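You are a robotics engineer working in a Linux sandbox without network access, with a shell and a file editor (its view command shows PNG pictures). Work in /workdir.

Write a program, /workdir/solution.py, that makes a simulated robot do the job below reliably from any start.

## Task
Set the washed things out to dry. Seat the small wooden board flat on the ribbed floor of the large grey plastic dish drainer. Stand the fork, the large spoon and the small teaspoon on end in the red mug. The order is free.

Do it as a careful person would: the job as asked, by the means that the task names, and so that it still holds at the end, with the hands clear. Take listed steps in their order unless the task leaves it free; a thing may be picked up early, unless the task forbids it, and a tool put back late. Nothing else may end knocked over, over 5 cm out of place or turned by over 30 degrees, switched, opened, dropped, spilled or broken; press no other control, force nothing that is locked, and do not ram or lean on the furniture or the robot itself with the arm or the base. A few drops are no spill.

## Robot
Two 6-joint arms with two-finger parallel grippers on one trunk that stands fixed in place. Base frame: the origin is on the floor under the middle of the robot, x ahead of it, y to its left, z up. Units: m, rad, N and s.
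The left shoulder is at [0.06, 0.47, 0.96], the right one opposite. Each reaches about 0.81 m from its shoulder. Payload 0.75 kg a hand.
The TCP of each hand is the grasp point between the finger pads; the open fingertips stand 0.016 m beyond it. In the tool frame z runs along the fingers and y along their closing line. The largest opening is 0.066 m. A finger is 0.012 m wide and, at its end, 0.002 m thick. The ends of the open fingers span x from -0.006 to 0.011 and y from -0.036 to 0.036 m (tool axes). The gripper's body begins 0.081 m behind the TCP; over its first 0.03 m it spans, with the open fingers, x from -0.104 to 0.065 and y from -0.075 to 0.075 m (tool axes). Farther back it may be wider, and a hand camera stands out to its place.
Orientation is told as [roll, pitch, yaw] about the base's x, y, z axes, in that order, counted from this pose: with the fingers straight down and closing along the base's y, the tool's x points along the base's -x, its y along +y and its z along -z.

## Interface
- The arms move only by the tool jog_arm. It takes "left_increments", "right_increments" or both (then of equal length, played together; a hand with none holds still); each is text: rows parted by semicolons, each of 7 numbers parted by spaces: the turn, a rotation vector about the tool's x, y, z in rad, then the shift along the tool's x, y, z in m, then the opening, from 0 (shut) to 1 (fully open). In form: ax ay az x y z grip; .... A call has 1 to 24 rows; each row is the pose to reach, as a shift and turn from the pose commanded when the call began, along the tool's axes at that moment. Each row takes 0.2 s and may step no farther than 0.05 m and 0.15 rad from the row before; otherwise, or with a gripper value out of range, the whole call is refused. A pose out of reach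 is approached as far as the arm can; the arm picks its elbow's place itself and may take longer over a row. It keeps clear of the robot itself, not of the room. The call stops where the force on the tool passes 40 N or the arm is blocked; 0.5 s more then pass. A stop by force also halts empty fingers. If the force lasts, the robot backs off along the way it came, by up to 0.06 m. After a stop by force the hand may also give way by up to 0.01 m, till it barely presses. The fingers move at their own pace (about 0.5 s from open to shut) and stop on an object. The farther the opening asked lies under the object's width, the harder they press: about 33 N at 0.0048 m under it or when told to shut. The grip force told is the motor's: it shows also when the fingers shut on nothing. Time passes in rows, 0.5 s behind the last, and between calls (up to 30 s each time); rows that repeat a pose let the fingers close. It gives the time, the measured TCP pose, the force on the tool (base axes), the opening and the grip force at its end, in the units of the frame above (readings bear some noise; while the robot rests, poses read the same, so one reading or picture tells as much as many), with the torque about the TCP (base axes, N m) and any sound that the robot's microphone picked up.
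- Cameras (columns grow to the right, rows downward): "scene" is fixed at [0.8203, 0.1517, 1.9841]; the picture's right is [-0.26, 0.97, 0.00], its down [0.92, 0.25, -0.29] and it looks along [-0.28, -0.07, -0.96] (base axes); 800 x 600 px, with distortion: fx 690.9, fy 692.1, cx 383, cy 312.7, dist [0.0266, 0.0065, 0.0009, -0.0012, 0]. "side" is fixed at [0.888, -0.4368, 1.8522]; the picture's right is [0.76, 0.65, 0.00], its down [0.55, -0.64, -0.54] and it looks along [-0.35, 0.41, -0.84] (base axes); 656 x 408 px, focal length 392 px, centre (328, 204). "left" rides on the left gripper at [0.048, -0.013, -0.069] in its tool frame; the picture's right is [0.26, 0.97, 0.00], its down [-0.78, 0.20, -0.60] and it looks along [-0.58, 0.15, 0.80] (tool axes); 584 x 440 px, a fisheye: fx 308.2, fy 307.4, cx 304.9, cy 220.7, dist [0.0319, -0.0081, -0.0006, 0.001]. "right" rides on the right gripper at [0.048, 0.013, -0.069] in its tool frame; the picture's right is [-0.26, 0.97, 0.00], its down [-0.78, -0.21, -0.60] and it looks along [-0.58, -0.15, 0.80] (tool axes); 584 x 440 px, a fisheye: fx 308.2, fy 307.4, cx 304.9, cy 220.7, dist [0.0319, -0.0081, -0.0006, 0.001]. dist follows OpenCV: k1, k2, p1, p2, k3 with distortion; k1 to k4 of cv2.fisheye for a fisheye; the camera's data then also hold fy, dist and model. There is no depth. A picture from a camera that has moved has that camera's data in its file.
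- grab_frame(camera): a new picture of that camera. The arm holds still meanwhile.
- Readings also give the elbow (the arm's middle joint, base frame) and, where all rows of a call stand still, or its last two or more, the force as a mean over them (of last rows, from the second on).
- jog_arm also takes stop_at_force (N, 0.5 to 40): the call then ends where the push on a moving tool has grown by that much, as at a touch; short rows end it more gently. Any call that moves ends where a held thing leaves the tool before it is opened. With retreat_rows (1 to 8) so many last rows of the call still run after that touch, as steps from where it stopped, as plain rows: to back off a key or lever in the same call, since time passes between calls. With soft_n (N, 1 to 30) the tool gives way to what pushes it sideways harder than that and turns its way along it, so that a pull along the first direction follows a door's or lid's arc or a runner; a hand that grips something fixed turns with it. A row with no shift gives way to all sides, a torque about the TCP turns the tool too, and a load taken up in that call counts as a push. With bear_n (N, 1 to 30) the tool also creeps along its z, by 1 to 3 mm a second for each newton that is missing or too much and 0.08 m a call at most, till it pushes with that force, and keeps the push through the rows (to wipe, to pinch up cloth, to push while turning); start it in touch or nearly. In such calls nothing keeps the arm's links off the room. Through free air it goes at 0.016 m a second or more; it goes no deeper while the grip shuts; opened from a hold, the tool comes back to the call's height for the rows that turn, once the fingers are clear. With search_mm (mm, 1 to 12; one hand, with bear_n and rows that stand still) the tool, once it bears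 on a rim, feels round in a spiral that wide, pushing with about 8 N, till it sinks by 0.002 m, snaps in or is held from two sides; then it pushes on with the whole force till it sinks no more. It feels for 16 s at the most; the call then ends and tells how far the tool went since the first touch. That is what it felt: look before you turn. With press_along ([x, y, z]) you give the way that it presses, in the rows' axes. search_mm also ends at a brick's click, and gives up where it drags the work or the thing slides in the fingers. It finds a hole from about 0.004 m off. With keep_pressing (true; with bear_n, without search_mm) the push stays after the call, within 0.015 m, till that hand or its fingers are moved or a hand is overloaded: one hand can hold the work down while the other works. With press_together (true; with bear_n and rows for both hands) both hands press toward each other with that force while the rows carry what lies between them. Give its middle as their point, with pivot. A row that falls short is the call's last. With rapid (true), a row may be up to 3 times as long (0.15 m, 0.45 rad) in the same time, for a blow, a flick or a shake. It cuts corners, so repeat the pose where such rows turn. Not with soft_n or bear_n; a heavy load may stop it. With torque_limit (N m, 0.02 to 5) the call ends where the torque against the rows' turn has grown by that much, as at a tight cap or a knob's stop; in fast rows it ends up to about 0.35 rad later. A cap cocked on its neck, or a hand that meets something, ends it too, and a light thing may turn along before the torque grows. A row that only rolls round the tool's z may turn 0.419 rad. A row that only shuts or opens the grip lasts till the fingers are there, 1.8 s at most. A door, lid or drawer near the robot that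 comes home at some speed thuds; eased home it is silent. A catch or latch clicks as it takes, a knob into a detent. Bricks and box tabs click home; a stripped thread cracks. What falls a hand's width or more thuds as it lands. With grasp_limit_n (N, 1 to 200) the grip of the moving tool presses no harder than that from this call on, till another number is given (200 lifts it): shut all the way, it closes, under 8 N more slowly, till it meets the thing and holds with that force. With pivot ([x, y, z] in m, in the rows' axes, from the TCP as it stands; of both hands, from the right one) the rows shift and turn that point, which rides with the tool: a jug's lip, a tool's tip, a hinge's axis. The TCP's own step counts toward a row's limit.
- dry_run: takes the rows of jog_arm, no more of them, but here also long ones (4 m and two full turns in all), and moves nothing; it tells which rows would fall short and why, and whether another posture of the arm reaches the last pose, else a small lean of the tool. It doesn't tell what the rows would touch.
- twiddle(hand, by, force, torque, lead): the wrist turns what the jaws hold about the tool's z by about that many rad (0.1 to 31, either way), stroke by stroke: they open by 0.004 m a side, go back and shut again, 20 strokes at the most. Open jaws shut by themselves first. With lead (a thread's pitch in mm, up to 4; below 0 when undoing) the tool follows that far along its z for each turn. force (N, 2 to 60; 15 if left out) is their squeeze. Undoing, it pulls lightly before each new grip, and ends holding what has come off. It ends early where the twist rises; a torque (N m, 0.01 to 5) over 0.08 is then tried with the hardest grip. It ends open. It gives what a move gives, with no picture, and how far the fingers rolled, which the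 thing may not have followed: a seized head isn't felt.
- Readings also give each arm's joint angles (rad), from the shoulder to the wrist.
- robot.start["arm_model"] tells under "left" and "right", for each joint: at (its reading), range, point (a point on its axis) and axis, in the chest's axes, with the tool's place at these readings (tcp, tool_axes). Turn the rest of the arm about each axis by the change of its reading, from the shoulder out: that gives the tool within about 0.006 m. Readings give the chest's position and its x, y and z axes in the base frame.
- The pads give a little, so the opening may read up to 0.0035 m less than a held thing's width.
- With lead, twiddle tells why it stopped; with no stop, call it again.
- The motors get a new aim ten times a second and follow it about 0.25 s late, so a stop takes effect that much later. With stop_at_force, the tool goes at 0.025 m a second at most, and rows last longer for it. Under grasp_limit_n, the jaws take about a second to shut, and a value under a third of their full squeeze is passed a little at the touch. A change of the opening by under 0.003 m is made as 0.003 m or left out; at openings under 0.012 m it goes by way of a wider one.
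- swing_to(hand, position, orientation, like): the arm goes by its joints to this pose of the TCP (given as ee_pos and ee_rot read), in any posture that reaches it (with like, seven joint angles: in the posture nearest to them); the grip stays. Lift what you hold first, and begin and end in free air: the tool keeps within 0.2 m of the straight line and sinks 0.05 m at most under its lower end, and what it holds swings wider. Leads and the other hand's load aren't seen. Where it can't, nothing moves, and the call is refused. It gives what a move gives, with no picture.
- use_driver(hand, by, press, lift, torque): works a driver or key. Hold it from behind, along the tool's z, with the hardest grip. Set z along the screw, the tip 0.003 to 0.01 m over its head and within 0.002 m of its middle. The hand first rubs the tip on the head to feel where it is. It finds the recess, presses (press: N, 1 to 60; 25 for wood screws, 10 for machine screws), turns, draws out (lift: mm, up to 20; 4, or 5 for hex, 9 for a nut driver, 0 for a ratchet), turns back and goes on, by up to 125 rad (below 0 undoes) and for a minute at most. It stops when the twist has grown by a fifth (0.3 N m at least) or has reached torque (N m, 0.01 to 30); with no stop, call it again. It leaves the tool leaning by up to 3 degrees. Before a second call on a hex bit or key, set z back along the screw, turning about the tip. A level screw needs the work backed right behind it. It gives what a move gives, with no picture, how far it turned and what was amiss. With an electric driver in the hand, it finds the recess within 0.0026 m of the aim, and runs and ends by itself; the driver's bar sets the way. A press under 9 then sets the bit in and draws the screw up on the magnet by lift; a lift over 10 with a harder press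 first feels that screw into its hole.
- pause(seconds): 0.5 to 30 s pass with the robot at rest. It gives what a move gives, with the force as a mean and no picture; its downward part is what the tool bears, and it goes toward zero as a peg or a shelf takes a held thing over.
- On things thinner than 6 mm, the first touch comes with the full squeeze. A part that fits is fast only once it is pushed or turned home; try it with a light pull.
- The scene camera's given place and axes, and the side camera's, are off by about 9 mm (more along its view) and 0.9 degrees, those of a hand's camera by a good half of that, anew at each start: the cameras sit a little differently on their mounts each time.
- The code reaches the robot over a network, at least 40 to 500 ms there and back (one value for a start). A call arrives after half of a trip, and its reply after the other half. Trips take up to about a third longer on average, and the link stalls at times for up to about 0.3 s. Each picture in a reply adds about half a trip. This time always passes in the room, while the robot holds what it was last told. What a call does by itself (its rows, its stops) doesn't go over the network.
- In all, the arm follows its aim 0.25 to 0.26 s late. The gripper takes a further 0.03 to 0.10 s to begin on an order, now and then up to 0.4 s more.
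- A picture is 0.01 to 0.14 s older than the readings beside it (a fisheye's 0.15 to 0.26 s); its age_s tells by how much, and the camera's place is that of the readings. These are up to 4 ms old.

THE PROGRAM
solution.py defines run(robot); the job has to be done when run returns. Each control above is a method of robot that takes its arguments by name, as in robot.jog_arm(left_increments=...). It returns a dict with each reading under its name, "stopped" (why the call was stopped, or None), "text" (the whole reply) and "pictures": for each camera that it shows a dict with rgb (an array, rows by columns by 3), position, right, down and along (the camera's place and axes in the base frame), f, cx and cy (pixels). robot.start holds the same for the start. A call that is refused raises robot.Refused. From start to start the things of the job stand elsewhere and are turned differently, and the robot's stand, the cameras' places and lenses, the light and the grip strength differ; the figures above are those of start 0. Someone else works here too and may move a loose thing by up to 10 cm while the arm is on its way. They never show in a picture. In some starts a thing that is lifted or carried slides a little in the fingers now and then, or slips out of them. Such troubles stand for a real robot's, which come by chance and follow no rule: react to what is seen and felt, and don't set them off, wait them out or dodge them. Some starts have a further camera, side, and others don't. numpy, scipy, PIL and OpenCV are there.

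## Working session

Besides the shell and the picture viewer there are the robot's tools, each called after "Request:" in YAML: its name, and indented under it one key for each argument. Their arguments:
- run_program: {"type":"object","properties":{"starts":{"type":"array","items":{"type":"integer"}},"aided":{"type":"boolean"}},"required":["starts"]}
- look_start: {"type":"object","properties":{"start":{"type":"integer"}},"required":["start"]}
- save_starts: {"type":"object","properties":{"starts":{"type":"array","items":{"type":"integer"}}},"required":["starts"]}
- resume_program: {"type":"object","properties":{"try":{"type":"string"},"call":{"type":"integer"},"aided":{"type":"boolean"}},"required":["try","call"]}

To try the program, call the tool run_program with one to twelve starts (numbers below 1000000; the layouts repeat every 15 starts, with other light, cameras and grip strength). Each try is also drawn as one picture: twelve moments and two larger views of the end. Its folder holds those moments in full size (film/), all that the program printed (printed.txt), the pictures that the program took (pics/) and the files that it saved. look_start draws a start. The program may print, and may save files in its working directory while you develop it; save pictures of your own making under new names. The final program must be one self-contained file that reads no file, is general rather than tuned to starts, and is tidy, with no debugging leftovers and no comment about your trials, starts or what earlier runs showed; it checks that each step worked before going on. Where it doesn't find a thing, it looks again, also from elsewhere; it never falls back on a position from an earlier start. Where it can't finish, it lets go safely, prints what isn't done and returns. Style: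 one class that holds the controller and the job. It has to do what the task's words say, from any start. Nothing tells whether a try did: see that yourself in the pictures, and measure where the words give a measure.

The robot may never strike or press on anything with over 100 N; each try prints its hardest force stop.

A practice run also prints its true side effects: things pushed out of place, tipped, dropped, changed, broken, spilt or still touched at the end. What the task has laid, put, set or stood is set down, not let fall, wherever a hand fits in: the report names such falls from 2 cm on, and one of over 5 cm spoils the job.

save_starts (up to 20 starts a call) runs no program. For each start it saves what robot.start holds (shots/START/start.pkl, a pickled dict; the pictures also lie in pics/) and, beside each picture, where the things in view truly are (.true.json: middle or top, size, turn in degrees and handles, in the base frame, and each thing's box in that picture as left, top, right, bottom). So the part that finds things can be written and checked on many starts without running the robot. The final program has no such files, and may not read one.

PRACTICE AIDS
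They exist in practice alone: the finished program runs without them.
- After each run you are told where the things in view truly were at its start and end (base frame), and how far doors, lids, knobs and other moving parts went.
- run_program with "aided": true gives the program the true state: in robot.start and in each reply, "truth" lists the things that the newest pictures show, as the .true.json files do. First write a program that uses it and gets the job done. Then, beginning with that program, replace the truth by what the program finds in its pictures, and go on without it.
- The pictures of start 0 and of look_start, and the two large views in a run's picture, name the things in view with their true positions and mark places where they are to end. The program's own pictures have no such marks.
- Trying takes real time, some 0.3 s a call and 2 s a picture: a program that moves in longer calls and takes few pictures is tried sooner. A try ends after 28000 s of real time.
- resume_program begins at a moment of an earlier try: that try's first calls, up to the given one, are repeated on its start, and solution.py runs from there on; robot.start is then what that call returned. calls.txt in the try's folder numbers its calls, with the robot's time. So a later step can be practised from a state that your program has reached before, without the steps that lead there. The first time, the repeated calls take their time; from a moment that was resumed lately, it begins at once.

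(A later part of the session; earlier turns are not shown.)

```bash
cd /workdir; cat src/b_motion.py src/c_calib.py
```

```text
class DryingJob:
    """The controller of both arms and the job that they do."""

    def __init__(self, robot):
        self.robot = robot
        self.readings = robot.start
        self.command = dict.fromkeys(HANDS)  # commanded joint angles, None when they aren't known
        self.opening = dict.fromkeys(HANDS, 1.0)
        self.load = dict.fromkeys(HANDS)  # points of what a hand holds, in tool axes
        self.errors = np.zeros((5, 6))  # scene camera's pose; of each arm its joints' zeros and its camera's mount
        self.matches = []
        self.edge = 0.4  # x of the counter's front edge; a safe guess until it has been seen
        self.things = {}  # x, y and heading of what lies on the counter
        self.standing = {}  # foot and top of the cutlery in the mug
        self.holding = None
        self.shifts = dict.fromkeys(CUTLERY, 0)

    # ---- Moving -------------------------------------------------------------------------------------------

    def call(self, control, **arguments):
        try:
            reply = getattr(self.robot, control)(**arguments)
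        except self.robot.Refused as refusal:
            raise Setback(f"{control} was refused: {refusal}")
        if control != "grab_frame":
            self.readings = reply
        return reply

    def read_joints(self, hand):
        return np.array(self.readings[hand + "_joint angles"])[[0, 1, 3, 4, 5, 6]] * JOINT_SIGN[hand]

    def zeros(self, hand):
        return self.errors[1 + 2 * HANDS.index(hand)]

    def joints(self, hand):
        return self.read_joints(hand) + self.zeros(hand)

    def pose(self, hand):
        return forward(hand, self.joints(hand))

    def check(self, hand, reply):
        """After a stop the commanded pose is unknown and the step has failed."""
        if reply["stopped"]:
            self.command[hand] = None
            raise Setback(reply["stopped"])

    def swing(self, hand, q):
        """Goes by the joints to a posture, allowing for how they trail."""
        rising = np.clip((q - self.joints(hand)) / 0.01, -1, 1) / 2 + 0.5
        command = q - self.zeros(hand) - rising * LAG_RISING - (1 - rising) * LAG_FALLING
        position, axes = forward(hand, command)
        reply = self.call("swing_to", hand=hand, position=position.tolist(), orientation=euler(axes),
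                          like=np.insert(command * JOINT_SIGN[hand], 2, 0.0).tolist())
        self.command[hand] = command
        self.check(hand, reply)

    def jog(self, hand, rows, **options):
        text = ";".join(" ".join(f"{value:.5f}" for value in row) for row in rows)
        self.check(hand, self.call("jog_arm", **{hand + "_increments": text}, **options))

    def follow(self, hand, path, opening):
        """Leads the arm through closely spaced postures, commanding each joint ahead by its lag."""
        if self.command[hand] is None:
            self.swing(hand, self.joints(hand))
        q, commands = self.joints(hand), [self.command[hand]]
        lag = self.read_joints(hand) - commands[0]
        short = np.abs(path[-1] - q) < 0.05
        rising = np.where(short, np.minimum(lag, LAG_RISING), LAG_RISING)
        falling = np.where(short, np.maximum(lag, LAG_FALLING), LAG_FALLING)
        for goal in path:
            lag = lag + (np.where(goal > q, rising, falling) - lag) * np.minimum(1, np.abs(goal - q) / 0.01)
            q, command = goal, goal - self.zeros(hand) - lag
            (a, a_axes), (b, b_axes) = forward(hand, commands[-1]), forward(hand, command)
            parts = int(max(norm(b - a) / 0.04, norm(turn_between(a_axes, b_axes)) / 0.13)) + 1
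            commands += list(np.linspace(commands[-1], command, parts + 1)[1:])
        commands.append(commands[-1])
        openings = np.r_[np.linspace(self.opening[hand], opening, len(commands) - 1), opening]
        self.opening[hand] = opening
        for first in range(0, len(commands) - 1, 24):
            positions, axes = forward(hand, np.array(commands[first:first + 25]))
            self.jog(hand, [[*turn_between(axes[0], axes[k]), *(positions[k] - positions[0]) @ axes[0],
                             openings[first + k]] for k in range(1, len(positions))])
        self.command[hand] = nearest(hand, *forward(hand, commands[-1]), self.read_joints(hand))
        if not np.abs(self.command[hand] - self.read_joints(hand)).max() < 0.15:
            self.command[hand] = None

    def line(self, hand, position, axes=None, opening=None, step=0.02):
        """Moves the TCP in a straight line, by about one step a row."""
        start, start_axes = self.pose(hand)
        rotation = np.zeros(3) if axes is None else turn_between(start_axes, axes)
        parts = int(max(norm(position - start) / step, norm(rotation) / (4 * step))) + 1
        path = [self.joints(hand)]
        for share in np.linspace(0, 1, parts + 1)[1:]:
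            path.append(nearest(hand, start + (position - start) * share, start_axes @ turn(rotation * share), path[-1]))
        if not np.all((np.array(path[1:]) > JOINT_MIN - 0.05) & (np.array(path[1:]) < JOINT_MAX + 0.05)):
            raise Setback("a pose is out of reach")
        self.follow(hand, path[1:], self.opening[hand] if opening is None else opening)

    def settle(self, hand, position, axes, opening=None, step=0.02):
        """Moves in a line and corrects what the soft joints leave over."""
        for _ in range(3):
            self.line(hand, position, axes, opening, step)
            if norm(self.pose(hand)[0] - position) < 0.0025:
                break

    def grip(self, hand, opening):
        self.opening[hand] = opening
        self.jog(hand, [[0, 0, 0, 0, 0, 0, opening]] * 3)

    def width(self, hand):
        return self.readings[hand + "_width"]

    # ---- Cameras and calibration --------------------------------------------------------------------------

    def true_camera(self, view, errors):
        """Where a picture was really taken from, if the robot and its cameras have these errors."""
        position, axes = view.told
        if view.camera == "scene":
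            return position + errors[0, :3], turn(errors[0, 3:]) @ axes
        zeros, mount = errors[1 + 2 * HANDS.index(view.camera):][:2]
        (read, read_axes), (tcp, tool) = forward(view.camera, view.joints), forward(view.camera, view.joints + zeros)
        return tcp + tool @ ((position - read) @ read_axes + mount[:3]), tool @ turn(mount[3:]) @ read_axes.T @ axes

    def correct(self, view):
        view.position, view.axes = self.true_camera(view, self.errors)
        return view

    def look(self, camera):
        picture = self.call("grab_frame", camera=camera)["pictures"][camera]
        u, _, vt = np.linalg.svd(np.array([picture["right"], picture["down"], picture["along"]], float).T)
        view = self.correct(Record(
            camera=camera, rgb=picture["rgb"], told=(np.array(picture["position"], float), u @ vt),
            focal=np.array([picture["f"], picture.get("fy", picture["f"])]),
            centre=np.array([picture["cx"], picture["cy"]]), dist=picture.get("dist", np.zeros(5)),
            fisheye=picture.get("model") == "fisheye", joints=self.read_joints(camera) if camera in HANDS else None))
        view.free = np.ones(view.rgb.shape[:2], np.uint8)
        for hand in HANDS:
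            for part in self.arm_parts(hand, own_camera=hand == camera):
                self.cover(view.free, view, part)
        view.free = cv2.erode(view.free, np.ones((11, 11)), borderValue=1)
        return view

    def arm_parts(self, hand, own_camera):
        """Clouds of points, each around one convex part of an arm."""
        position, axes = self.pose(hand)
        fingers = finger_points(self.width(hand) / (2 * HALF_OPENING))
        parts = [placed(position, axes, fingers[(side * fingers[:, 1] >= 0) & (np.abs(fingers[:, 2] - z) < 0.021)])
                 for side in (1, -1) for z in (0.0, -0.02, -0.04, -0.06)]
        if not own_camera:
            parts += [placed(position, axes, box_points(low, high, 1)) for low, high in BODY_BOXES]
            elbow, cube = elbow_of(hand, self.joints(hand)), box_points([-0.035] * 3, [0.035] * 3, 1)
            parts += [np.r_[elbow + cube, end + cube] for end in (SHOULDER[hand], position - axes[:, 2] * WRIST_TO_TCP)]
        return parts

    @staticmethod
    def cover(mask, view, points):
        """Clears from a mask what a convex cloud of points hides."""
        points = points[(points - view.position) @ view.axes[:, 2] > 0.005]
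        if len(points) > 2:
            cv2.fillConvexPoly(mask, cv2.convexHull(project(view, points).astype(np.int32)), 0)

    def match_grain(self, scene, view, reach):
        """Pairs of rays, of a hand's camera and of the scene camera, that meet on the counter."""
        box, step, half = (0.46, 1.05, -0.8, 0.2), 0.0015, 14
        known, _ = grain(self.correct(scene), box, step)
        image, seen = grain(self.correct(view), box, step)
        known = np.pad(known, reach)
        pairs = []
        for i, j in product(*(range(0, size - 2 * half, half) for size in image.shape)):
            if seen[i:i + 2 * half + 1, j:j + 2 * half + 1].mean() < 0.9:
                continue
            fit = cv2.matchTemplate(known[i:i + 2 * (half + reach) + 1, j:j + 2 * (half + reach) + 1],
                                    image[i:i + 2 * half + 1, j:j + 2 * half + 1], cv2.TM_CCOEFF_NORMED)
            _, peak, _, (b, a) = cv2.minMaxLoc(fit)
            if peak > 0.35 and 0 < a < 2 * reach and 0 < b < 2 * reach:
                fine = [(high - low) / (2 * (2 * peak - high - low) + 1e-9)
                        for low, high in ((fit[a - 1, b], fit[a + 1, b]), (fit[a, b - 1], fit[a, b + 1]))]
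                pairs.append([[i, j], [i + a - reach + fine[0], j + b - reach + fine[1]]])
        if len(pairs) < 20:
            return None
        pairs = np.array(pairs) + half
        _, agree = cv2.findHomography(pairs[:, 0], pairs[:, 1], cv2.RANSAC, 1 + reach / 12, maxIters=5000)
        if agree is None or agree.sum() < 20:
            return None
        pairs = pairs[agree[:, 0] > 0]
        pairs = pairs[np.linspace(0, len(pairs) - 1, min(len(pairs), 50)).astype(int)] * step + [box[0], box[2]]
        points = np.insert(pairs, 2, COUNTER_Z, axis=-1)
        return view, (points[:, 0] - view.position) @ view.axes, (points[:, 1] - scene.position) @ scene.axes

    def fit_errors(self, scene, matches):
        """Finds the errors of the cameras and joints that bring all pairs of rays together."""
        joints, mount = [0.03, 0.01, 0.01, 0.04, 0.04, 0.04], [0.006] * 3 + [0.008] * 3
        spread = np.array([[0.009] * 3 + [0.012] * 3, joints, mount, joints, mount])

        def landing(camera, rays):
            rays = rays @ camera[1].T
            return camera[0][:2] + rays[:, :2] * (COUNTER_Z - camera[0][2]) / rays[:, 2:]

        def residuals(scaled):
            errors = scaled.reshape(spread.shape) * spread
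            overhead = self.true_camera(scene, errors)
            gaps = [landing(self.true_camera(view, errors), own) - landing(overhead, other) for view, own, other in matches]
            return np.r_[np.concatenate(gaps).ravel() / 0.003, scaled]

        result = least_squares(residuals, (self.errors / spread).ravel(), loss="soft_l1", max_nfev=12)
        self.errors = result.x.reshape(spread.shape) * spread

    def register(self, scene, view):
        """Adds a picture of a hand's camera to the calibration; tells whether it could be used."""
        before = self.errors
        for reach in (36, 10, 4):
            match = self.match_grain(scene, view, reach)
            if match is None:
                self.errors = before
                return False
            self.fit_errors(scene, self.matches + [match])
        self.matches.append(match)
        return True

    def calibrate(self):
        """Lets each hand look at the counter in several postures, and fits the errors to what it sees."""
        scene = self.look("scene")
        for hand in HANDS:
            used = 0
            for shift in (0.0, 0.04, -0.04):
                for heading, reach, height, tilt, roll, lean in CALIBRATION_POSES[hand]:
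                    position = np.r_[SHOULDER[hand][:2], height] + (reach + shift) * along(heading + 2 * shift)
                    q = inverse(hand, position, tool_axes(heading, tilt, roll, lean), False)
                    if used < len(CALIBRATION_POSES[hand]) - (shift != 0) and comfortable(q):
                        self.travel(hand, q)
                        view = self.look(hand)
                        used += self.register(scene, view)
            if used < 4:
                raise Setback(f"the {hand} hand's camera can't be matched to the scene camera")
            self.park(hand)
```

```bash
cd /workdir; cat src/e_plan.py
```

```text
    # ---- Room to move -------------------------------------------------------------------------------------

    def ribs(self):
        """Middle and heading of the drainer's ribbed floor."""
        drainer = self.things["drainer"]
        return drainer + RIBS_OFFSET * along(drainer[2])

    def furniture_distance(self, points):
        """Distance to the counter, the dishwasher under it, the robot's own table and the bottles far to the right."""
        x, y, z = np.moveaxis(points, -1, 0)
        level = COUNTER_Z if self.things else MUG_RIM
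        distance = np.minimum(step_distance(self.edge - x, z - level), y + 0.72)
        low = z < COUNTER_Z + FAR
        for beside, top in ((self.edge - 0.05 - x[low], 0.85), (self.edge - 0.09 - x[low], 0.8), (x[low] - 0.185, 0.835)):
            distance[low] = np.minimum(distance[low], step_distance(beside, z[low] - top))
        return distance

    def thing_distance(self, name, points):
        if name in self.standing:
            return rod_distance(points, *self.standing[name], 0.011)
        pose = self.things[name]
        if name in CUTLERY:
            handle, tip = ends_of(name, pose)
            head = handle + np.outer([0.85, 0.9], tip - handle)
            return np.minimum(rod_distance(points, handle, tip, 0.008), rod_distance(points, *head, max(CUTLERY[name][1])))
        if name == "mug":
            wall = np.abs(norm(points[:, :2] - pose[:2]) - (MUG_RADIUS + MUG_INNER) / 2) - 0.003
            return np.minimum(step_distance(wall, points[:, 2] - MUG_RIM),
                              box_distance(points, pose + 0.057 * along(pose[2]), [0.02, 0.009], MUG_RIM - 0.008))
        if name == "board":
            return box_distance(points, pose, BOARD_HALF, COUNTER_Z + BOARD_THICKNESS)
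        return np.maximum(box_distance(points, pose, DRAINER_HALF, DRAINER_RIM),
                          -box_distance(points, self.ribs(), RIBS_HALF + 0.004, 2.0))

    def things_distance(self, points, ignore=()):
        distance = np.full(points.shape[:-1], FAR)
        for name in (self.things.keys() | self.standing.keys()) - set(ignore):
            x, y = self.things["mug" if name in self.standing else name][:2]
            radius, top = (0.1, 1.12) if name in self.standing else EXTENT.get(name, (0.1, 0.92))
            near = (points[..., 2] < top + FAR) & (np.hypot(points[..., 0] - x, points[..., 1] - y) < radius + FAR)
            if near.any():
                distance[near] = np.minimum(distance[near], self.thing_distance(name, points[near]))
        return distance

    def clearance(self, hand, q, opening, ignore=(), touching=False, load=None):
        """The least gap around the hand and forearm in each posture; touching fingers may meet the counter."""
        position, axes = forward(hand, q)
        fingers = finger_points(opening)
        points = placed(position, axes, np.concatenate([fingers, BODY_POINTS] + ([] if load is None else [load])))
        furniture = self.furniture_distance(points)
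        furniture[..., :len(fingers)] += 0.03 * touching
        wrist, elbow = position - axes[..., 2] * WRIST_TO_TCP, elbow_of(hand, q)
        forearm = np.stack([wrist + (elbow - wrist) * share for share in (0, 0.15, 0.3, 0.5)], -2) - 0.035 * UP
        return np.minimum(np.minimum(furniture, self.things_distance(points, ignore)).min(-1),
                          np.minimum(self.furniture_distance(forearm), self.things_distance(forearm, ignore)).min(-1))

    def travel(self, hand, goal):
        """Goes to a posture by the shortest way that is clear and keeps a load over the counter."""
        start, load = self.joints(hand), self.load[hand]
        position, axes = forward(hand, goal)
        rises = np.outer([0, 0.12, 0.25, 0.45], [0, -1, 0, 0, 0, 0])
        beside = [nearest(hand, position + 0.09 * along(heading), axes, goal) for heading in np.arange(8) * np.pi / 4]
        lasts = list(goal + rises) + [q for q in beside if comfortable(q) and np.abs(q - goal).max() < 0.8]
        opening = self.width(hand) / (2 * HALF_OPENING)
        wanted = min(0.03, self.clearance(hand, np.array([start, goal]), opening, load=load).min() - 0.002)
        routes = [np.array([start, first, last, goal]) for first, last in product(start + rises, lasts)]
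        best = None
        for length, route in sorted(((norm(np.diff(route, axis=0)[:, :3]).sum(), route) for route in routes), key=lambda r: r[0]):
            if best and length >= best[0]:
                break
            q = np.concatenate([np.linspace(a, b, int(norm((b - a) * [25, 25, 20, 8, 10, 6])) + 2) for a, b in zip(route, route[1:])])
            gap = self.clearance(hand, q, opening, load=load).min()
            cost = length + 150 * max(wanted - gap, 0)
            if load is not None:
                cost += 10 * np.maximum(self.edge + 0.06 - placed(*forward(hand, q), load)[..., 0].mean(-1), 0).mean()
            if best is None or cost < best[0]:
                best = cost, gap, route
        if best[1] < min(wanted, 0.004):
            raise Setback("there is no clear way")
        for before, q in zip(best[2], best[2][1:]):
            if np.abs(q - before).max() > 1e-3:
                self.swing(hand, q)

    def park(self, hand):
        q = inverse(hand, SHOULDER[hand] + [0.27, 0, 0.18], FINGERS_DOWN, False)
        if np.abs(q - self.joints(hand)).max() > 0.08:
            self.travel(hand, q)

    def viewpoint(self, hand, target, distance, tilt, side=0.0):
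        """A posture from which the hand's camera sees a place between its fingers, about as far and as tilted as asked."""
        radial = bearing(hand, target)
        distances, tilts, sides = grid(distance + np.arange(0, 0.3, 0.04), np.arange(-0.3, 1.3, 0.15), np.arange(-4, 5) * 0.3)
        axes = tool_axes(radial + sides, tilts)
        position = target - apply(axes, CAMERA_PLACE + np.outer(distances, [-0.4, 0, 0.92]))
        q = inverse(hand, position, axes, False)
        for k in np.argsort(5 * distances + np.abs(tilts - tilt) + 0.7 * np.abs(sides - side)):
            if comfortable(q[k]) and self.clearance(hand, q[k], 1.0) > 0.04:
                return q[k]
        raise Setback("there is no place to look from")

    # ---- Planning -----------------------------------------------------------------------------------------

    def grasps(self, name, pose, reaches=(0.102, 0.117, 0.13)):
        """Ways for the right hand to take a lying piece of cutlery by its handle, so far from its foot; the best first."""
        handle, tip = ends_of(name, pose)
        head_down, reach, tilt, roll, lean, flip = grid([1, 0], reaches, np.arange(-7, 9) * 0.1, [0, np.pi], [0, -0.12, 0.12], [0, 1])
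        station = np.where(head_down, length_of(name) - reach, reach)
        axes = tool_axes(pose[2] + np.pi * (1 - head_down), tilt, roll, lean)
        spot = handle + np.outer(station, along(pose[2]))
        position = spot - apply(axes, FINGERTIP)
        position[:, 2] = COUNTER_Z - (axes[:, 2] @ finger_points(GRASP_OPENING).T).min(-1)
        q, hover = (inverse("right", position + way, axes, flip) for way in (0, hovering(axes)))
        fits = np.flatnonzero(smooth(q, hover) & (station > 0.012) & (station < CUTLERY[name][0][1] - 0.005))
        gap = np.zeros(len(q))
        gap[fits] = self.clearance("right", np.linspace(q[fits], hover[fits], 3), GRASP_OPENING, (name,), True).min(0)
        cost = (0.6 * (1 - head_down) + 0.1 * roll + 8 * np.abs(lean) + 25 * np.abs(reach - 0.117) + tilt ** 2
                + 0.3 * (spot[:, 0] < self.edge + 0.01) + 80 * np.maximum(0.018 - gap, 0))
        return [Record(cost=cost[k], hover=hover[k], position=position[k], axes=axes[k], pose=pose,
                       hold=(head_down[k], reach[k], tilt[k], roll[k]), kind=(head_down[k], reach[k], tilt[k], roll[k], lean[k], flip[k], gap[k]),
                       ends=(np.array([tip, handle] if head_down[k] else [handle, tip]) - position[k]) @ axes[k])
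                for k in np.argsort(cost) if gap[k] > 0.007]

    def insertion(self, grasp):
        """The best way to stand what a grasp holds in the mug, or None."""
        mug = np.r_[self.things["mug"][:2], MUG_FLOOR + 0.004]
        radial = bearing("right", mug)
        slot, lean, spin, flip = grid(np.arange(-5, 7) * np.pi / 6, [0.2, 0.36], np.arange(18) * np.pi / 9, [0, 1])
        foot, top = grasp.ends
        shaft = (top - foot) / norm(top - foot)
        across = np.array([0.0, 1.0, 0.0]) - shaft * shaft[1]
        across /= norm(across)
        axes = about(2, radial + slot) @ about(1, lean) @ about(2, spin) @ np.array([np.cross(across, shaft), across, shaft])
        position = mug + along(radial + slot) * (0.027 - 0.085 * np.tan(lean))[:, None] - apply(axes, foot)
        above = np.r_[mug[:2], MUG_RIM + 0.018] - apply(axes, foot)
        q, hover, back = (inverse("right", p, axes, flip) for p in (position, above, position + leaving(axes)))
        cost = (0.5 * np.maximum(np.abs(slot) - 1.6, 0) + 2.5 * (lean - 0.2) + 0.2 * np.abs(np.sin(spin))
                + 0.08 * np.abs(hover - grasp.hover).sum(-1) + 0.5 * np.maximum(0.4 - np.abs(q[:, 4]), 0))
        shafts = placed(np.linspace(position, above, 4), axes, np.linspace(foot, top, 12))
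        for ends in self.standing.values():
            cost += 60 * np.maximum(0.025 - rod_distance(shafts, *ends, 0).min(-1), 0).mean(0)
        fits = np.flatnonzero(smooth(q, hover) & smooth(q, back))
        fits = fits[np.argsort(cost[fits])[:100]]
        gap = np.zeros(len(q))
        gap[fits] = np.minimum(self.clearance("right", np.array([q[fits], back[fits]]), RELEASE_OPENING).min(0),
                               self.clearance("right", np.linspace(q[fits], hover[fits], 4)[1:], 0.2).min(0))
        cost = np.where(gap > 0.004, cost + 100 * np.maximum(0.016 - gap, 0), np.inf)
        k = np.argmin(cost)
        return None if np.isinf(cost[k]) else Record(cost=cost[k], hover=hover[k], above=above[k], position=position[k],
                                                     axes=axes[k], mug=self.things["mug"], kind=(slot[k], lean[k], spin[k], flip[k], gap[k]))

    def plan_cutlery(self, name, pose):
        """The best grasp from which a piece can be stood in the mug, with the cost of both, or None."""
        best, tried = None, set()
        for grasp in self.grasps(name, pose):
            if len(tried) == 16 or best and grasp.cost + 0.5 >= best.total:
                break
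            if grasp.hold not in tried:
                tried.add(grasp.hold)
                insertion = self.insertion(grasp)
                if insertion and (best is None or grasp.cost + insertion.cost < best.total):
                    best, grasp.total, grasp.ins = grasp, grasp.cost + insertion.cost, insertion
        return best

    def is_free(self, name, poses, margin):
        """Whether a thing can slide through these poses and rest on the counter in the last."""
        points = np.array([footprint(name, pose) for pose in poses])
        gaps = self.things_distance(points, (name,)).min(-1)
        return (gaps[-1] > margin and gaps.min() >= min(margin, gaps[0]) - 0.001
                and (name == "board" or points[-1, :, 0].min() > self.edge - 0.02 and poses[-1][0] > self.edge + 0.055))

    def plan_turning(self, name):
        """A grasp, and a better place to lay an awkward piece of cutlery with it, or None."""
        pose, best, tried = self.things[name], None, 0
        grasps = self.grasps(name, pose, np.arange(0.021, 0.17, 0.016))[:60]
        if not grasps:
            return None
        x, y, side = grid(self.edge + np.arange(3, 7) * 0.035, SHOULDER["right"][1] + np.arange(-1, 7) * 0.05, np.arange(-3, 4) * 0.4)
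        places = np.c_[x, y, np.arctan2(y - SHOULDER["right"][1], x - SHOULDER["right"][0]) + side]
        remote = np.maximum(norm(places[:, :2] - SHOULDER["right"][:2]) - 0.56, 0)
        for place in places[np.argsort(4 * norm(places[:, :2] - pose[:2]) + 0.6 * np.abs(side) + 10 * remote)]:
            if not self.is_free(name, [place], 0.04):
                continue
            position, axes = carried(np.array([g.position for g in grasps]), np.array([g.axes for g in grasps]), pose, place)
            flip = np.array([g.hover[4] < 0 for g in grasps])
            q, hover = (inverse("right", position + way, axes, flip) for way in (0, hovering(axes)))
            for k in np.flatnonzero(smooth(q, hover))[:5]:
                if self.clearance("right", np.array([q[k], hover[k]]), GRASP_OPENING, (name,), True).min() > 0.012:
                    after, tried = self.plan_cutlery(name, place), tried + 1
                    if after and (best is None or after.total + 0.3 * grasps[k].cost < best.cost):
                        best = Record(cost=after.total + 0.3 * grasps[k].cost, grasp=grasps[k], place=place,
                                      hover=hover[k], position=position[k], axes=axes[k])
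                    break
            if tried >= (8 if best else 30):
                break
        return best

    def press(self, name, spots, shift):
        """The best way for either hand to press on one of these spots and draw it along, or None."""
        best, fingers = None, finger_points(0.0)
        for hand in HANDS if len(spots) else ():
            spot, side, tilt, roll = grid(range(len(spots)), np.arange(-3, 4) * 0.3, np.arange(1, 11) * 0.085, [0, np.pi / 2, -np.pi / 2])
            axes = tool_axes(bearing(hand, spots[0]) + side, tilt, roll)
            position = spots[spot] - apply(axes, FINGERTIP)
            position[:, 2] = spots[spot, 2] - (axes[:, 2] @ fingers.T).min(-1)
            q = np.array([inverse(hand, position + way, axes, False) for way in (hovering(axes), 0, shift, shift + hovering(axes))])
            cost = 0.1 * spot + 0.3 * np.abs(side) + tilt + 0.4 * np.abs(roll) + 2 * np.maximum(0.9 - q[1, :, 2], 0)
            fits = np.flatnonzero(smooth(q[0], q[1]) & smooth(q[1], q[2]) & smooth(q[2], q[3]))
            fits = fits[np.argsort(cost[fits])[:400]]
            gap = np.zeros(len(cost))
            gap[fits] = self.clearance(hand, q[:, fits], 0.0, (name,), True).min(0)
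            cost = np.where(gap > 0.008, cost + 60 * np.maximum(0.022 - gap, 0), np.inf)
            k = np.argmin(cost)
            if cost[k] < (best.cost if best else np.inf):
                best = Record(cost=cost[k], hand=hand, hover=q[0, k], position=position[k], axes=axes[k], shift=shift,
                              pose=self.things[name], kind=(spot[k], side[k], tilt[k], roll[k], gap[k]))
        return best

    def plan_sliding(self, name):
        """How to slide a piece of cutlery to where it can be taken, or None."""
        pose, options = self.things[name], []
        handle, _ = ends_of(name, pose)
        spots = handle + np.outer(CUTLERY[name][0][1] * np.array([0.6, 0.4, 0.8, 0.2]), along(pose[2])) + 0.002 * UP
        for distance, heading in product((0.04, 0.08), np.arange(12) * np.pi / 6):
            shift = distance * along(heading)
            if self.is_free(name, np.linspace(pose, pose + shift, 6), 0.012):
                after = self.plan_cutlery(name, pose + shift)
                remote = norm((pose + shift - SHOULDER["right"])[:2])
                options.append(((after.total if after else 5 + 20 * remote) + 5 * distance, shift))
        for cost, shift in sorted(options, key=lambda option: option[0])[:8]:
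            press = self.press(name, spots[spots[:, 0] + min(shift[0], 0) > self.edge + 0.02], shift)
            if press:
                press.cost = cost
                return press
        return None

    def pinches(self, pose):
        """Ways for the left hand to take the board by its faces where it juts over the counter's edge, the best first."""
        side, offset, skew, roll, flip = grid(range(4), np.arange(-3, 4) * 0.012, np.arange(-4, 5) * 0.17,
                                              [np.pi / 2, -np.pi / 2], [0, 1])
        inward = pose[2] + side * np.pi / 2
        middle = np.r_[pose[:2], COUNTER_Z + BOARD_THICKNESS / 2]
        rim = middle - along(inward) * BOARD_HALF[side % 2, None] + along(inward + np.pi / 2) * offset[:, None]
        axes = tool_axes(inward + skew, np.pi / 2, roll)
        room = self.edge - 0.006 - 0.008 * np.abs(axes[:, 1, 2]) - rim[:, 0]
        bite = np.minimum(room / np.maximum(axes[:, 0, 2], 0.3), 0.026)
        position = rim + axes[..., 2] * bite[:, None] - apply(axes, FINGERTIP)
        q, back, lifted = (inverse("left", position + way, axes, flip) for way in (0, -0.05 * axes[..., 2], BOARD_LIFT))
        fits = np.flatnonzero((bite * np.cos(skew) > 0.016) & smooth(q, back) & smooth(q, lifted))
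        gap = np.zeros(len(q))
        gap[fits] = self.clearance("left", np.array([q[fits], back[fits], lifted[fits]]), PINCH_OPENING, ("board",)).min(0)
        cost = (15 * np.abs(offset) + 1.2 * np.abs(skew) + 120 * (0.026 - bite) + 0.1 * np.abs(q[:, 3])
                + 100 * np.maximum(0.008 - gap, 0))
        return [Record(cost=cost[k], back=back[k], position=position[k], axes=axes[k], pose=pose,
                       half=BOARD_HALF[side[k] % 2], kind=(offset[k], skew[k], roll[k], flip[k], bite[k], gap[k]),
                       on_board=((position[k] - middle) @ about(2, inward[k]), about(2, -inward[k]) @ axes[k]))
                for k in np.argsort(cost) if gap[k] > 0.004]

    def laying(self, pinch):
        """The best way to lay the pinched board on the ribs, or None.

        Its far edge is set down first; then the lower finger lets the near edge down and slips out.
        """
        ribs, (place, grip), half = self.ribs(), pinch.on_board, pinch.half
        turned, slope, steeper, flip = grid(np.arange(-3, 4) * 0.25, (0.68, 0.8, 0.92), (0.15, 0.3, 0.45), (0, 1))
        level, ahead = about(2, ribs[2] + turned), along(ribs[2] + turned)
        foot = np.r_[ribs[:2], DRAINER_FLOOR] + ahead * (half - 0.008)
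        poses = []
        for angle, rise, short in ((0.4 * slope, 0.1, 0.03), (slope - 0.1, 0.045, 0), (slope, 0.01, 0), (slope, -0.001, 0)):
            board = level @ about(1, angle)
            poses.append((foot + rise * UP - short * ahead + board @ (place + [-half, 0, BOARD_THICKNESS / 2]), board @ grip))
        axes, fingers = level @ about(1, slope + steeper) @ grip, finger_points(1.0)
        low = (foot + level @ [0.014 - 2 * half, (place + grip @ FINGERTIP)[1], 0.005]
               - apply(axes, fingers[np.argmin(axes[:, 2] @ fingers.T, -1)]))
        poses += [(low + way, axes) for way in (0, -0.024 * ahead, 0.06 * UP - 0.03 * ahead)]
        q = np.array([inverse("left", *pose, flip) for pose in poses])
        fits = np.flatnonzero(smooth(q[1:], q[:-1]).all(0))
        gap = np.zeros(len(slope))
        gap[fits] = np.minimum(self.clearance("left", q[:4, fits], 0.45, ("board",)).min(0),
                               self.clearance("left", np.r_[[(q[3] + q[4]) / 2], q[4:]][:, fits], 1.0, ("board",)).min(0))
        cost = np.where(gap > 0.003, np.abs(turned) + slope + steeper + 0.08 * np.abs(q[0] - pinch.back).sum(-1)
                        + 150 * np.maximum(0.012 - gap, 0), np.inf)
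        k = np.argmin(cost)
        return None if np.isinf(cost[k]) else Record(cost=cost[k], entry=q[0, k], poses=[(p[k], a[k]) for p, a in poses],
                                                     kind=(turned[k], slope[k], steeper[k], flip[k], gap[k]))

    def plan_board(self, pose):
        """The best pinch from which the board can be laid on the ribs, with the cost of both, or None."""
        best = None
        for pinch in self.pinches(pose)[:8]:
            laying = self.laying(pinch)
            if laying and (best is None or pinch.cost + laying.cost < best.total):
                best, pinch.total, pinch.lay = pinch, pinch.cost + laying.cost, laying
        return best

    def plan_drawing(self):
        """How to draw the board one stretch toward a place at the counter's edge where it can be pinched, or None."""
        pose, options = self.things["board"], []
        for aside in np.arange(-5, 6) * 0.02:
            place = np.array([self.edge + BOARD_INSET, pose[1] + aside, pose[2]])
            for corner in ((pose + place) / 2, pose + [0, aside, 0]):
                if self.is_free("board", np.r_[np.linspace(pose, corner, 5), np.linspace(corner, place, 5)], 0.006):
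                    after = self.plan_board(place)
                    if after:
                        options.append((after.total + 12 * abs(aside), (corner if aside and corner[0] == pose[0] else place) - pose))
                    break
        spots = np.r_[pose[:2], COUNTER_Z + BOARD_THICKNESS] + np.array(
            [[0.008, 0, 0], [0.008, 0.035, 0], [0.008, -0.035, 0], [-0.03, 0, 0], [-0.03, 0.03, 0], [-0.03, -0.03, 0]])
        for _, way in sorted(options, key=lambda option: option[0])[:4]:
            for stretch in (0.07, 0.035):
                shift = way * min(1 + 0.004 / (norm(way) + 1e-6), stretch / (norm(way) + 1e-6))
                press = self.press("board", spots[spots[:, 0] + shift[0] > self.edge + 0.02], shift)
                if press:
                    return press
        return None
```

```bash
cd /workdir; cat src/f_job.py dev/logged.py dev/aided.py dev/off.py tools_m.py
```

```text
    # ---- Steps --------------------------------------------------------------------------------------------

    def confirm(self, hand, name, plan):
        """Looks at a thing just before it is touched, and moves the plan along to where it is seen."""
        pose = self.find(name, self.look(hand), plan.pose)
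        if pose is None:
            raise Setback(f"the {name} isn't where it was")
        self.things[name] = pose
        if norm(pose[:2] - plan.pose[:2]) > 0.012 or abs(wrap(pose[2] - plan.pose[2])) > 0.12:
            raise Setback(f"the {name} has moved")
        plan.position, plan.axes = carried(plan.position, plan.axes, plan.pose, pose)
        plan.pose = pose

    def shut_on(self, hand, name, least, most):
        self.grip(hand, 0.0)
        if not least < self.width(hand) < most:
            raise Setback(f"the fingers missed the {name}")

    def check_hold(self, hand, name):
        if self.width(hand) < 0.003:
            raise Setback(f"the {name} slipped out")

    def take(self, name, grasp):
        self.travel("right", grasp.hover)
        self.confirm("right", name, grasp)
        self.settle("right", grasp.position + 0.01 * UP, grasp.axes, GRASP_OPENING, step=0.012)
        self.confirm("right", name, grasp)
        self.line("right", grasp.position - 0.004 * UP, grasp.axes, step=0.004)
        self.shut_on("right", name, 0.003, 0.02)
        self.load["right"] = np.linspace(*grasp.ends, 12)
        self.holding = Record(name=name, grasp=grasp)
        del self.things[name]
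        self.line("right", grasp.position + hovering(grasp.axes), grasp.axes, step=0.012)
        self.check_hold("right", name)

    def put_down(self, place):
        self.travel("right", place.hover)
        self.settle("right", place.position + 0.008 * UP, place.axes, step=0.012)
        self.line("right", place.position, place.axes, step=0.004)
        self.let_go("right", GRASP_OPENING)
        self.line("right", place.position + hovering(place.axes), place.axes, step=0.012)

    def let_go(self, hand, opening):
        self.load[hand] = self.holding = None
        self.grip(hand, opening)

    def draw(self, name, press):
        """Presses the shut fingers on a thing and slides it over the counter."""
        hand = press.hand
        self.travel(hand, press.hover)
        self.confirm(hand, name, press)
        self.settle(hand, press.position + 0.012 * UP, press.axes, 0.5, step=0.012)
        self.confirm(hand, name, press)
        self.settle(hand, press.position + 0.003 * UP, press.axes, 0.0, step=0.003)
        axes = forward(hand, self.command[hand])[1]
        shares = np.r_[np.zeros(8), np.linspace(0, 1, 15)[1:], 1]
        self.command[hand] = None
        self.jog(hand, [[0, 0, 0, *(share * press.shift @ axes), 0] for share in shares], bear_n=8, press_along=(-UP @ axes).tolist())
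        self.line(hand, self.pose(hand)[0] + 0.02 * UP, step=0.01)
        self.line(hand, press.position + press.shift + hovering(press.axes), press.axes, 1.0)
        self.things[name] = press.pose + press.shift

    def stand(self, name, grasp):
        """Takes a piece of cutlery and stands it in the mug."""
        self.travel("left", self.viewpoint("left", np.r_[self.things["mug"][:2], MUG_RIM], 0.36, 1.0))
        self.take(name, grasp)
        for _ in range(3):
            insertion = self.insertion(grasp)
            if insertion is None:
                raise Setback(f"there is no way into the mug with the {name}")
            self.travel("right", insertion.hover)
            self.settle("right", insertion.above, insertion.axes)
            if norm(self.watch_mug()[:2] - insertion.mug[:2]) < 0.008:
                break
        else:
            raise Setback("the mug doesn't keep still")
        self.check_hold("right", name)
        position = insertion.position + np.r_[self.things["mug"][:2] - insertion.mug[:2], 0]
        self.probe(name, "hover")
        self.settle("right", position + 0.25 * (insertion.above - insertion.position), insertion.axes, step=0.012)
        self.line("right", position, insertion.axes, step=0.005)
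        self.probe(name, "down")
        self.let_go("right", RELEASE_OPENING)
        self.standing[name] = placed(position, insertion.axes, grasp.ends)
        self.line("right", position + leaving(insertion.axes), insertion.axes, step=0.008)
        self.probe(name, "left")

    def watch_mug(self):
        for camera in ("left", "scene"):
            pose = self.find("mug", self.look(camera), self.things["mug"])
            if pose is not None:
                self.things["mug"] = pose
                return pose
        raise Setback("the mug can't be seen")

    def lay(self, pinch):
        """Pinches the board where it juts out and lays it on the drainer's ribs."""
        self.grip("left", PINCH_OPENING)
        self.travel("left", pinch.back)
        self.settle("left", pinch.position - 0.045 * pinch.axes[:, 2], pinch.axes)
        self.confirm("scene", "board", pinch)
        self.settle("left", pinch.position + 0.001 * UP, pinch.axes, step=0.008)
        self.confirm("scene", "board", pinch)
        self.shut_on("left", "board", 0.003, 0.012)
        self.load["left"] = (footprint("board", pinch.pose)[::4] - pinch.position) @ pinch.axes
        self.holding = Record(name="board", grasp=pinch)
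        del self.things["board"]
        self.line("left", pinch.position + 0.035 * UP, pinch.axes, step=0.008)
        self.line("left", pinch.position + BOARD_LIFT, pinch.axes)
        self.check_hold("left", "board")
        laying = self.laying(pinch)
        entry, inside, near, down, low, back, out = laying.poses
        self.travel("left", laying.entry)
        self.probe("board", "entry")
        self.line("left", *inside)
        self.settle("left", *near, step=0.01)
        self.line("left", *down, step=0.004)
        self.probe("board", "down")
        self.let_go("left", 0.4)
        self.probe("board", "open")
        self.line("left", *low, 1.0, step=0.006)
        self.probe("board", "low")
        self.line("left", *back, step=0.003)
        self.line("left", *out, step=0.012)
        self.probe("board", "out")

    def advance_board(self):
        """Does the next step with the board; tells whether there was one to do."""
        pose = self.things["board"]
        pinch = self.plan_board(pose) if pose[0] < self.edge + 0.07 else None
        if pinch is None or pinch.cost > 1.0 and pose[0] > self.edge + BOARD_INSET + 0.008:
            press = self.plan_drawing()
            if press:
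                self.draw("board", press)
                return True
        if pinch:
            self.lay(pinch)
        return pinch is not None

    def advance_cutlery(self, name):
        """Does the next step with a piece of cutlery; tells whether there was one to do."""
        grasp = self.plan_cutlery(name, self.things[name])
        cost = grasp.total if grasp else np.inf
        if cost > 1.8 and self.shifts[name] < 3 or grasp is None:
            turning = self.plan_turning(name)
            if turning and turning.cost < cost - 0.4:
                self.shifts[name] += 1
                self.take(name, turning.grasp)
                self.put_down(turning)
                return True
            sliding = self.plan_sliding(name) if cost > 2.8 else None
            if sliding and sliding.cost < cost - 0.4:
                self.shifts[name] += 1
                self.draw(name, sliding)
                return True
        if grasp:
            self.stand(name, grasp)
        return grasp is not None

    def advance(self):
        """Does the next step of the job; tells whether there was one to do."""
        if "board" in self.things and "drainer" in self.things and self.advance_board():
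            return True
        if "mug" not in self.things:
            return False
        lying = sorted(self.things.keys() & CUTLERY.keys(), key=lambda name: norm(self.things[name][:2] - self.things["mug"][:2]))
        return any(self.advance_cutlery(name) for name in lying)

    def withdraw(self):
        """Frees both hands and takes them out of the way."""
        for hand in HANDS:
            if self.load[hand] is not None and self.width(hand) > 0.003:
                self.give_back(hand)
            self.load[hand] = None
            if self.opening[hand] < RELEASE_OPENING:
                self.grip(hand, RELEASE_OPENING)
            self.park(hand)
            if self.opening[hand] < 1:
                self.grip(hand, 1.0)

    def give_back(self, hand):
        self.put_down(self.holding.grasp)

    def run(self):
        self.withdraw()
        self.calibrate()
        for _ in range(24):
            try:
                self.withdraw()
                self.survey()
                if not self.advance():
                    break
            except Setback as setback:
                print("Trying anew:", setback)
        self.withdraw()


def run(robot):
    DryingJob(robot).run()


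import pickle, time
NAMES={'teaspoon':'teaspoon','dessert spoon':'large spoon','fork':'fork','mug':'mug','small board':'board','plastic dish drainer':'drainer'}
np.set_printoptions(precision=3,suppress=True,linewidth=220,legacy='1.25')
def pose_of(t):
    n=NAMES[t['name']]; a=np.radians(t['yaw']); x,y=t['centre'][:2]
    if n in CUTLERY or n=='drainer': a+=np.pi/2
    if n=='mug': x-=0.0175*np.cos(a); y-=0.0175*np.sin(a)
    return n,np.array([x,y,wrap(a)])
class Dev(DryingJob):
    def __init__(s,robot):
        super().__init__(robot); s.log=[('start',{},robot.start,'')]; s.notes=[]; s.truth={}; s.tag=''; s.views=[]; s.eat(robot.start)
    def eat(s,o):
        for t in o.get('truth',[]):
            if t['name'] in NAMES and 'centre' in t: s.truth[NAMES[t['name']]]=t
            if t['name']=='plastic dish drainer' and 'top' in t:
                a=np.radians(t['yaw']+90); s.truth['drainer']=dict(t,centre=np.array(t['top'])+0.03*along(a))
    def note(s,*a): s.notes.append('%d %.0fs '%(len(s.log)-1,s.readings['t'])+' '.join(str(x) for x in a))
    def call(s,control,**k):
        o=super().call(control,**k); s.eat(o); s.log.append((control,k,{a:b for a,b in o.items() if a not in('pictures','text')},s.tag))
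        if o['stopped']: s.note('STOP',o['stopped'][:110])
        return o
    def look(s,c):
        v=super().look(c); v.n=len(s.log)-1; v.tag=s.tag; v.truth=dict(s.truth); v.things=dict(s.things); v.standing=dict(s.standing); v.edge=s.edge
        v.tool={h:s.pose(h) for h in HANDS}; v.widths={h:s.width(h) for h in HANDS}; v.readings={a:b for a,b in s.readings.items() if a not in('pictures','text','truth')}; v.load=dict(s.load)
        s.views.append(v); return v
    def probe(s,name,what):
        if not s.truth: return
        s.tag=name+' '+what
        if PICS:
            for c in PICS.get(what,()): s.look(c)
        else: s.call('grab_frame',camera='scene')
        t=s.truth[name]; h='left' if name=='board' else 'right'; ex=''
        if s.load[h] is not None:
            w=placed(*s.pose(h),s.load[h]); ex='dev %s low %.3f'%((np.array(t['centre'])-w.mean(0))*1000,w[:,2].min())
        s.note('  ',name,what,t['centre'],t.get('tilt'),t.get('foot_top_z'),ex,s.readings[h+'_contact_force'])
def traced(name):
    f=getattr(Dev,name)
    def g(s,*a,**k):
        s.tag=name+' '+' '.join(x for x in a if isinstance(x,str)); s.note(s.tag,*[tuple(round(float(y),3) for y in x.kind) for x in a if hasattr(x,'kind')])
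        try: return f(s,*a,**k)
        except Setback as e: s.note('SETBACK in',name,str(e)[:80]); raise
    setattr(Dev,name,g)
PICS={}
def run(robot):
    for n in ('take','put_down','draw','stand','lay','survey','calibrate'): traced(n)
    j=Dev(robot); t=time.process_time()
    try: j.run()
    finally:
        j.note('END cpu %.0f'%(time.process_time()-t),j.errors[1,:]*57.3,j.errors[3]*57.3)
        open('notes.txt','w').write('\n'.join(j.notes)+'\n')
        for v in j.views: v.rgb=cv2.imencode('.png',v.rgb)[1]; v.free=None
        pickle.dump(dict(log=[(a,b,{k:v for k,v in c.items() if k!='pictures'},d) for a,b,c,d in j.log],views=j.views,errors=j.errors),open('log.pkl','wb'))
def _find(s,name,view,near=None):
    t=s.truth[name]
    if t['centre'][2]>0.915 and name not in('mug','drainer'): return None
    p=pose_of(t)[1]
    if near is not None and name=='board': p[2]=near[2]+wrap(2*(p[2]-near[2]))/2
    return p
def _survey(s):
    v=s.look('scene'); s.things={}
    for n in NAMES.values():
        p=s.find(n,v)
        if p is not None: s.things[n]=p; s.standing.pop(n,None)
    s.edge=0.4527+0.05*round((s.things['drainer'][0]-0.732)/0.05)
    if len(s.standing) and s.tag.startswith('survey'):
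        s.note('   standing',[(n,s.truth[n]['tilt'],s.truth[n]['foot_top_z'][0]) for n in s.standing])
Dev.find=_find; Dev.survey=_survey
PICS={'hover':('right','scene'),'down':('scene',),'left':('left','right','scene'),'entry':('scene','left'),'open':('scene',),'low':('scene',),'out':('left','scene')}
from tools_m import *
import glob,time
SRC=''.join(open(f).read() for f in sorted(glob.glob('/workdir/src/[a-z]_*.py')))
exec(compile(SRC,'/tmp/built.py','exec')); open('/tmp/built.py','w').write(SRC)
np.set_printoptions(precision=3,suppress=True,linewidth=220,legacy='1.25')
NAMES={'teaspoon':'teaspoon','dessert spoon':'large spoon','fork':'fork','mug':'mug','small board':'board','plastic dish drainer':'drainer'}
def pose_of(t):
    n=NAMES[t['name']]; a=np.radians(t['yaw']); x,y=t['centre'][:2]
    if n in CUTLERY or n=='drainer': a+=np.pi/2
    if n=='mug': x-=0.0175*np.cos(a); y-=0.0175*np.sin(a)
    return n,np.array([x,y,wrap(a)])
class Fake:
    Refused=RuntimeError
    def __init__(s,st): s.start=st; s.pic=st
    def grab_frame(s,camera): return s.pic
def offline(s):
    st,T=load_start(s); j=DryingJob(Fake(st))
    j.things=dict(pose_of(t) for n,t in T.items() if n in NAMES)
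    if 'drainer' not in j.things:
        t=T['plastic dish drainer_top']; j.things['drainer']=np.array([t['top'][0]+.03,t['top'][1]-.003,np.radians(-6)])
    j.edge=0.4527+j.things['drainer'][0]-0.732
    return j
import pickle, json, numpy as np, cv2
from PIL import Image
def sheet(ims, cols, path, scale=1.0):
    ims=[cv2.resize(i,None,fx=scale,fy=scale,interpolation=cv2.INTER_AREA if scale<1 else cv2.INTER_CUBIC) if scale!=1 else i for i in ims]
    h=max(i.shape[0] for i in ims); w=max(i.shape[1] for i in ims)
    rows=(len(ims)+cols-1)//cols
    out=np.zeros((rows*h,cols*w,3),np.uint8)
    for k,i in enumerate(ims):
        out[(k//cols)*h:(k//cols)*h+i.shape[0],(k%cols)*w:(k%cols)*w+i.shape[1]]=i
    Image.fromarray(out).save(path)
import sys; sys.path.insert(0,'/workdir/dev')
def load_start(s):
    st=pickle.load(open(f'/workdir/shots/{s}/start.pkl','rb'))
    T={}
    for c in st['pictures']:
        for t in json.load(open(f'/workdir/shots/{s}/pics/000_{c}.true.json'))['things']:
            T[t['name']+('_top' if 'top' in t else '')]=t
    return st,T
```

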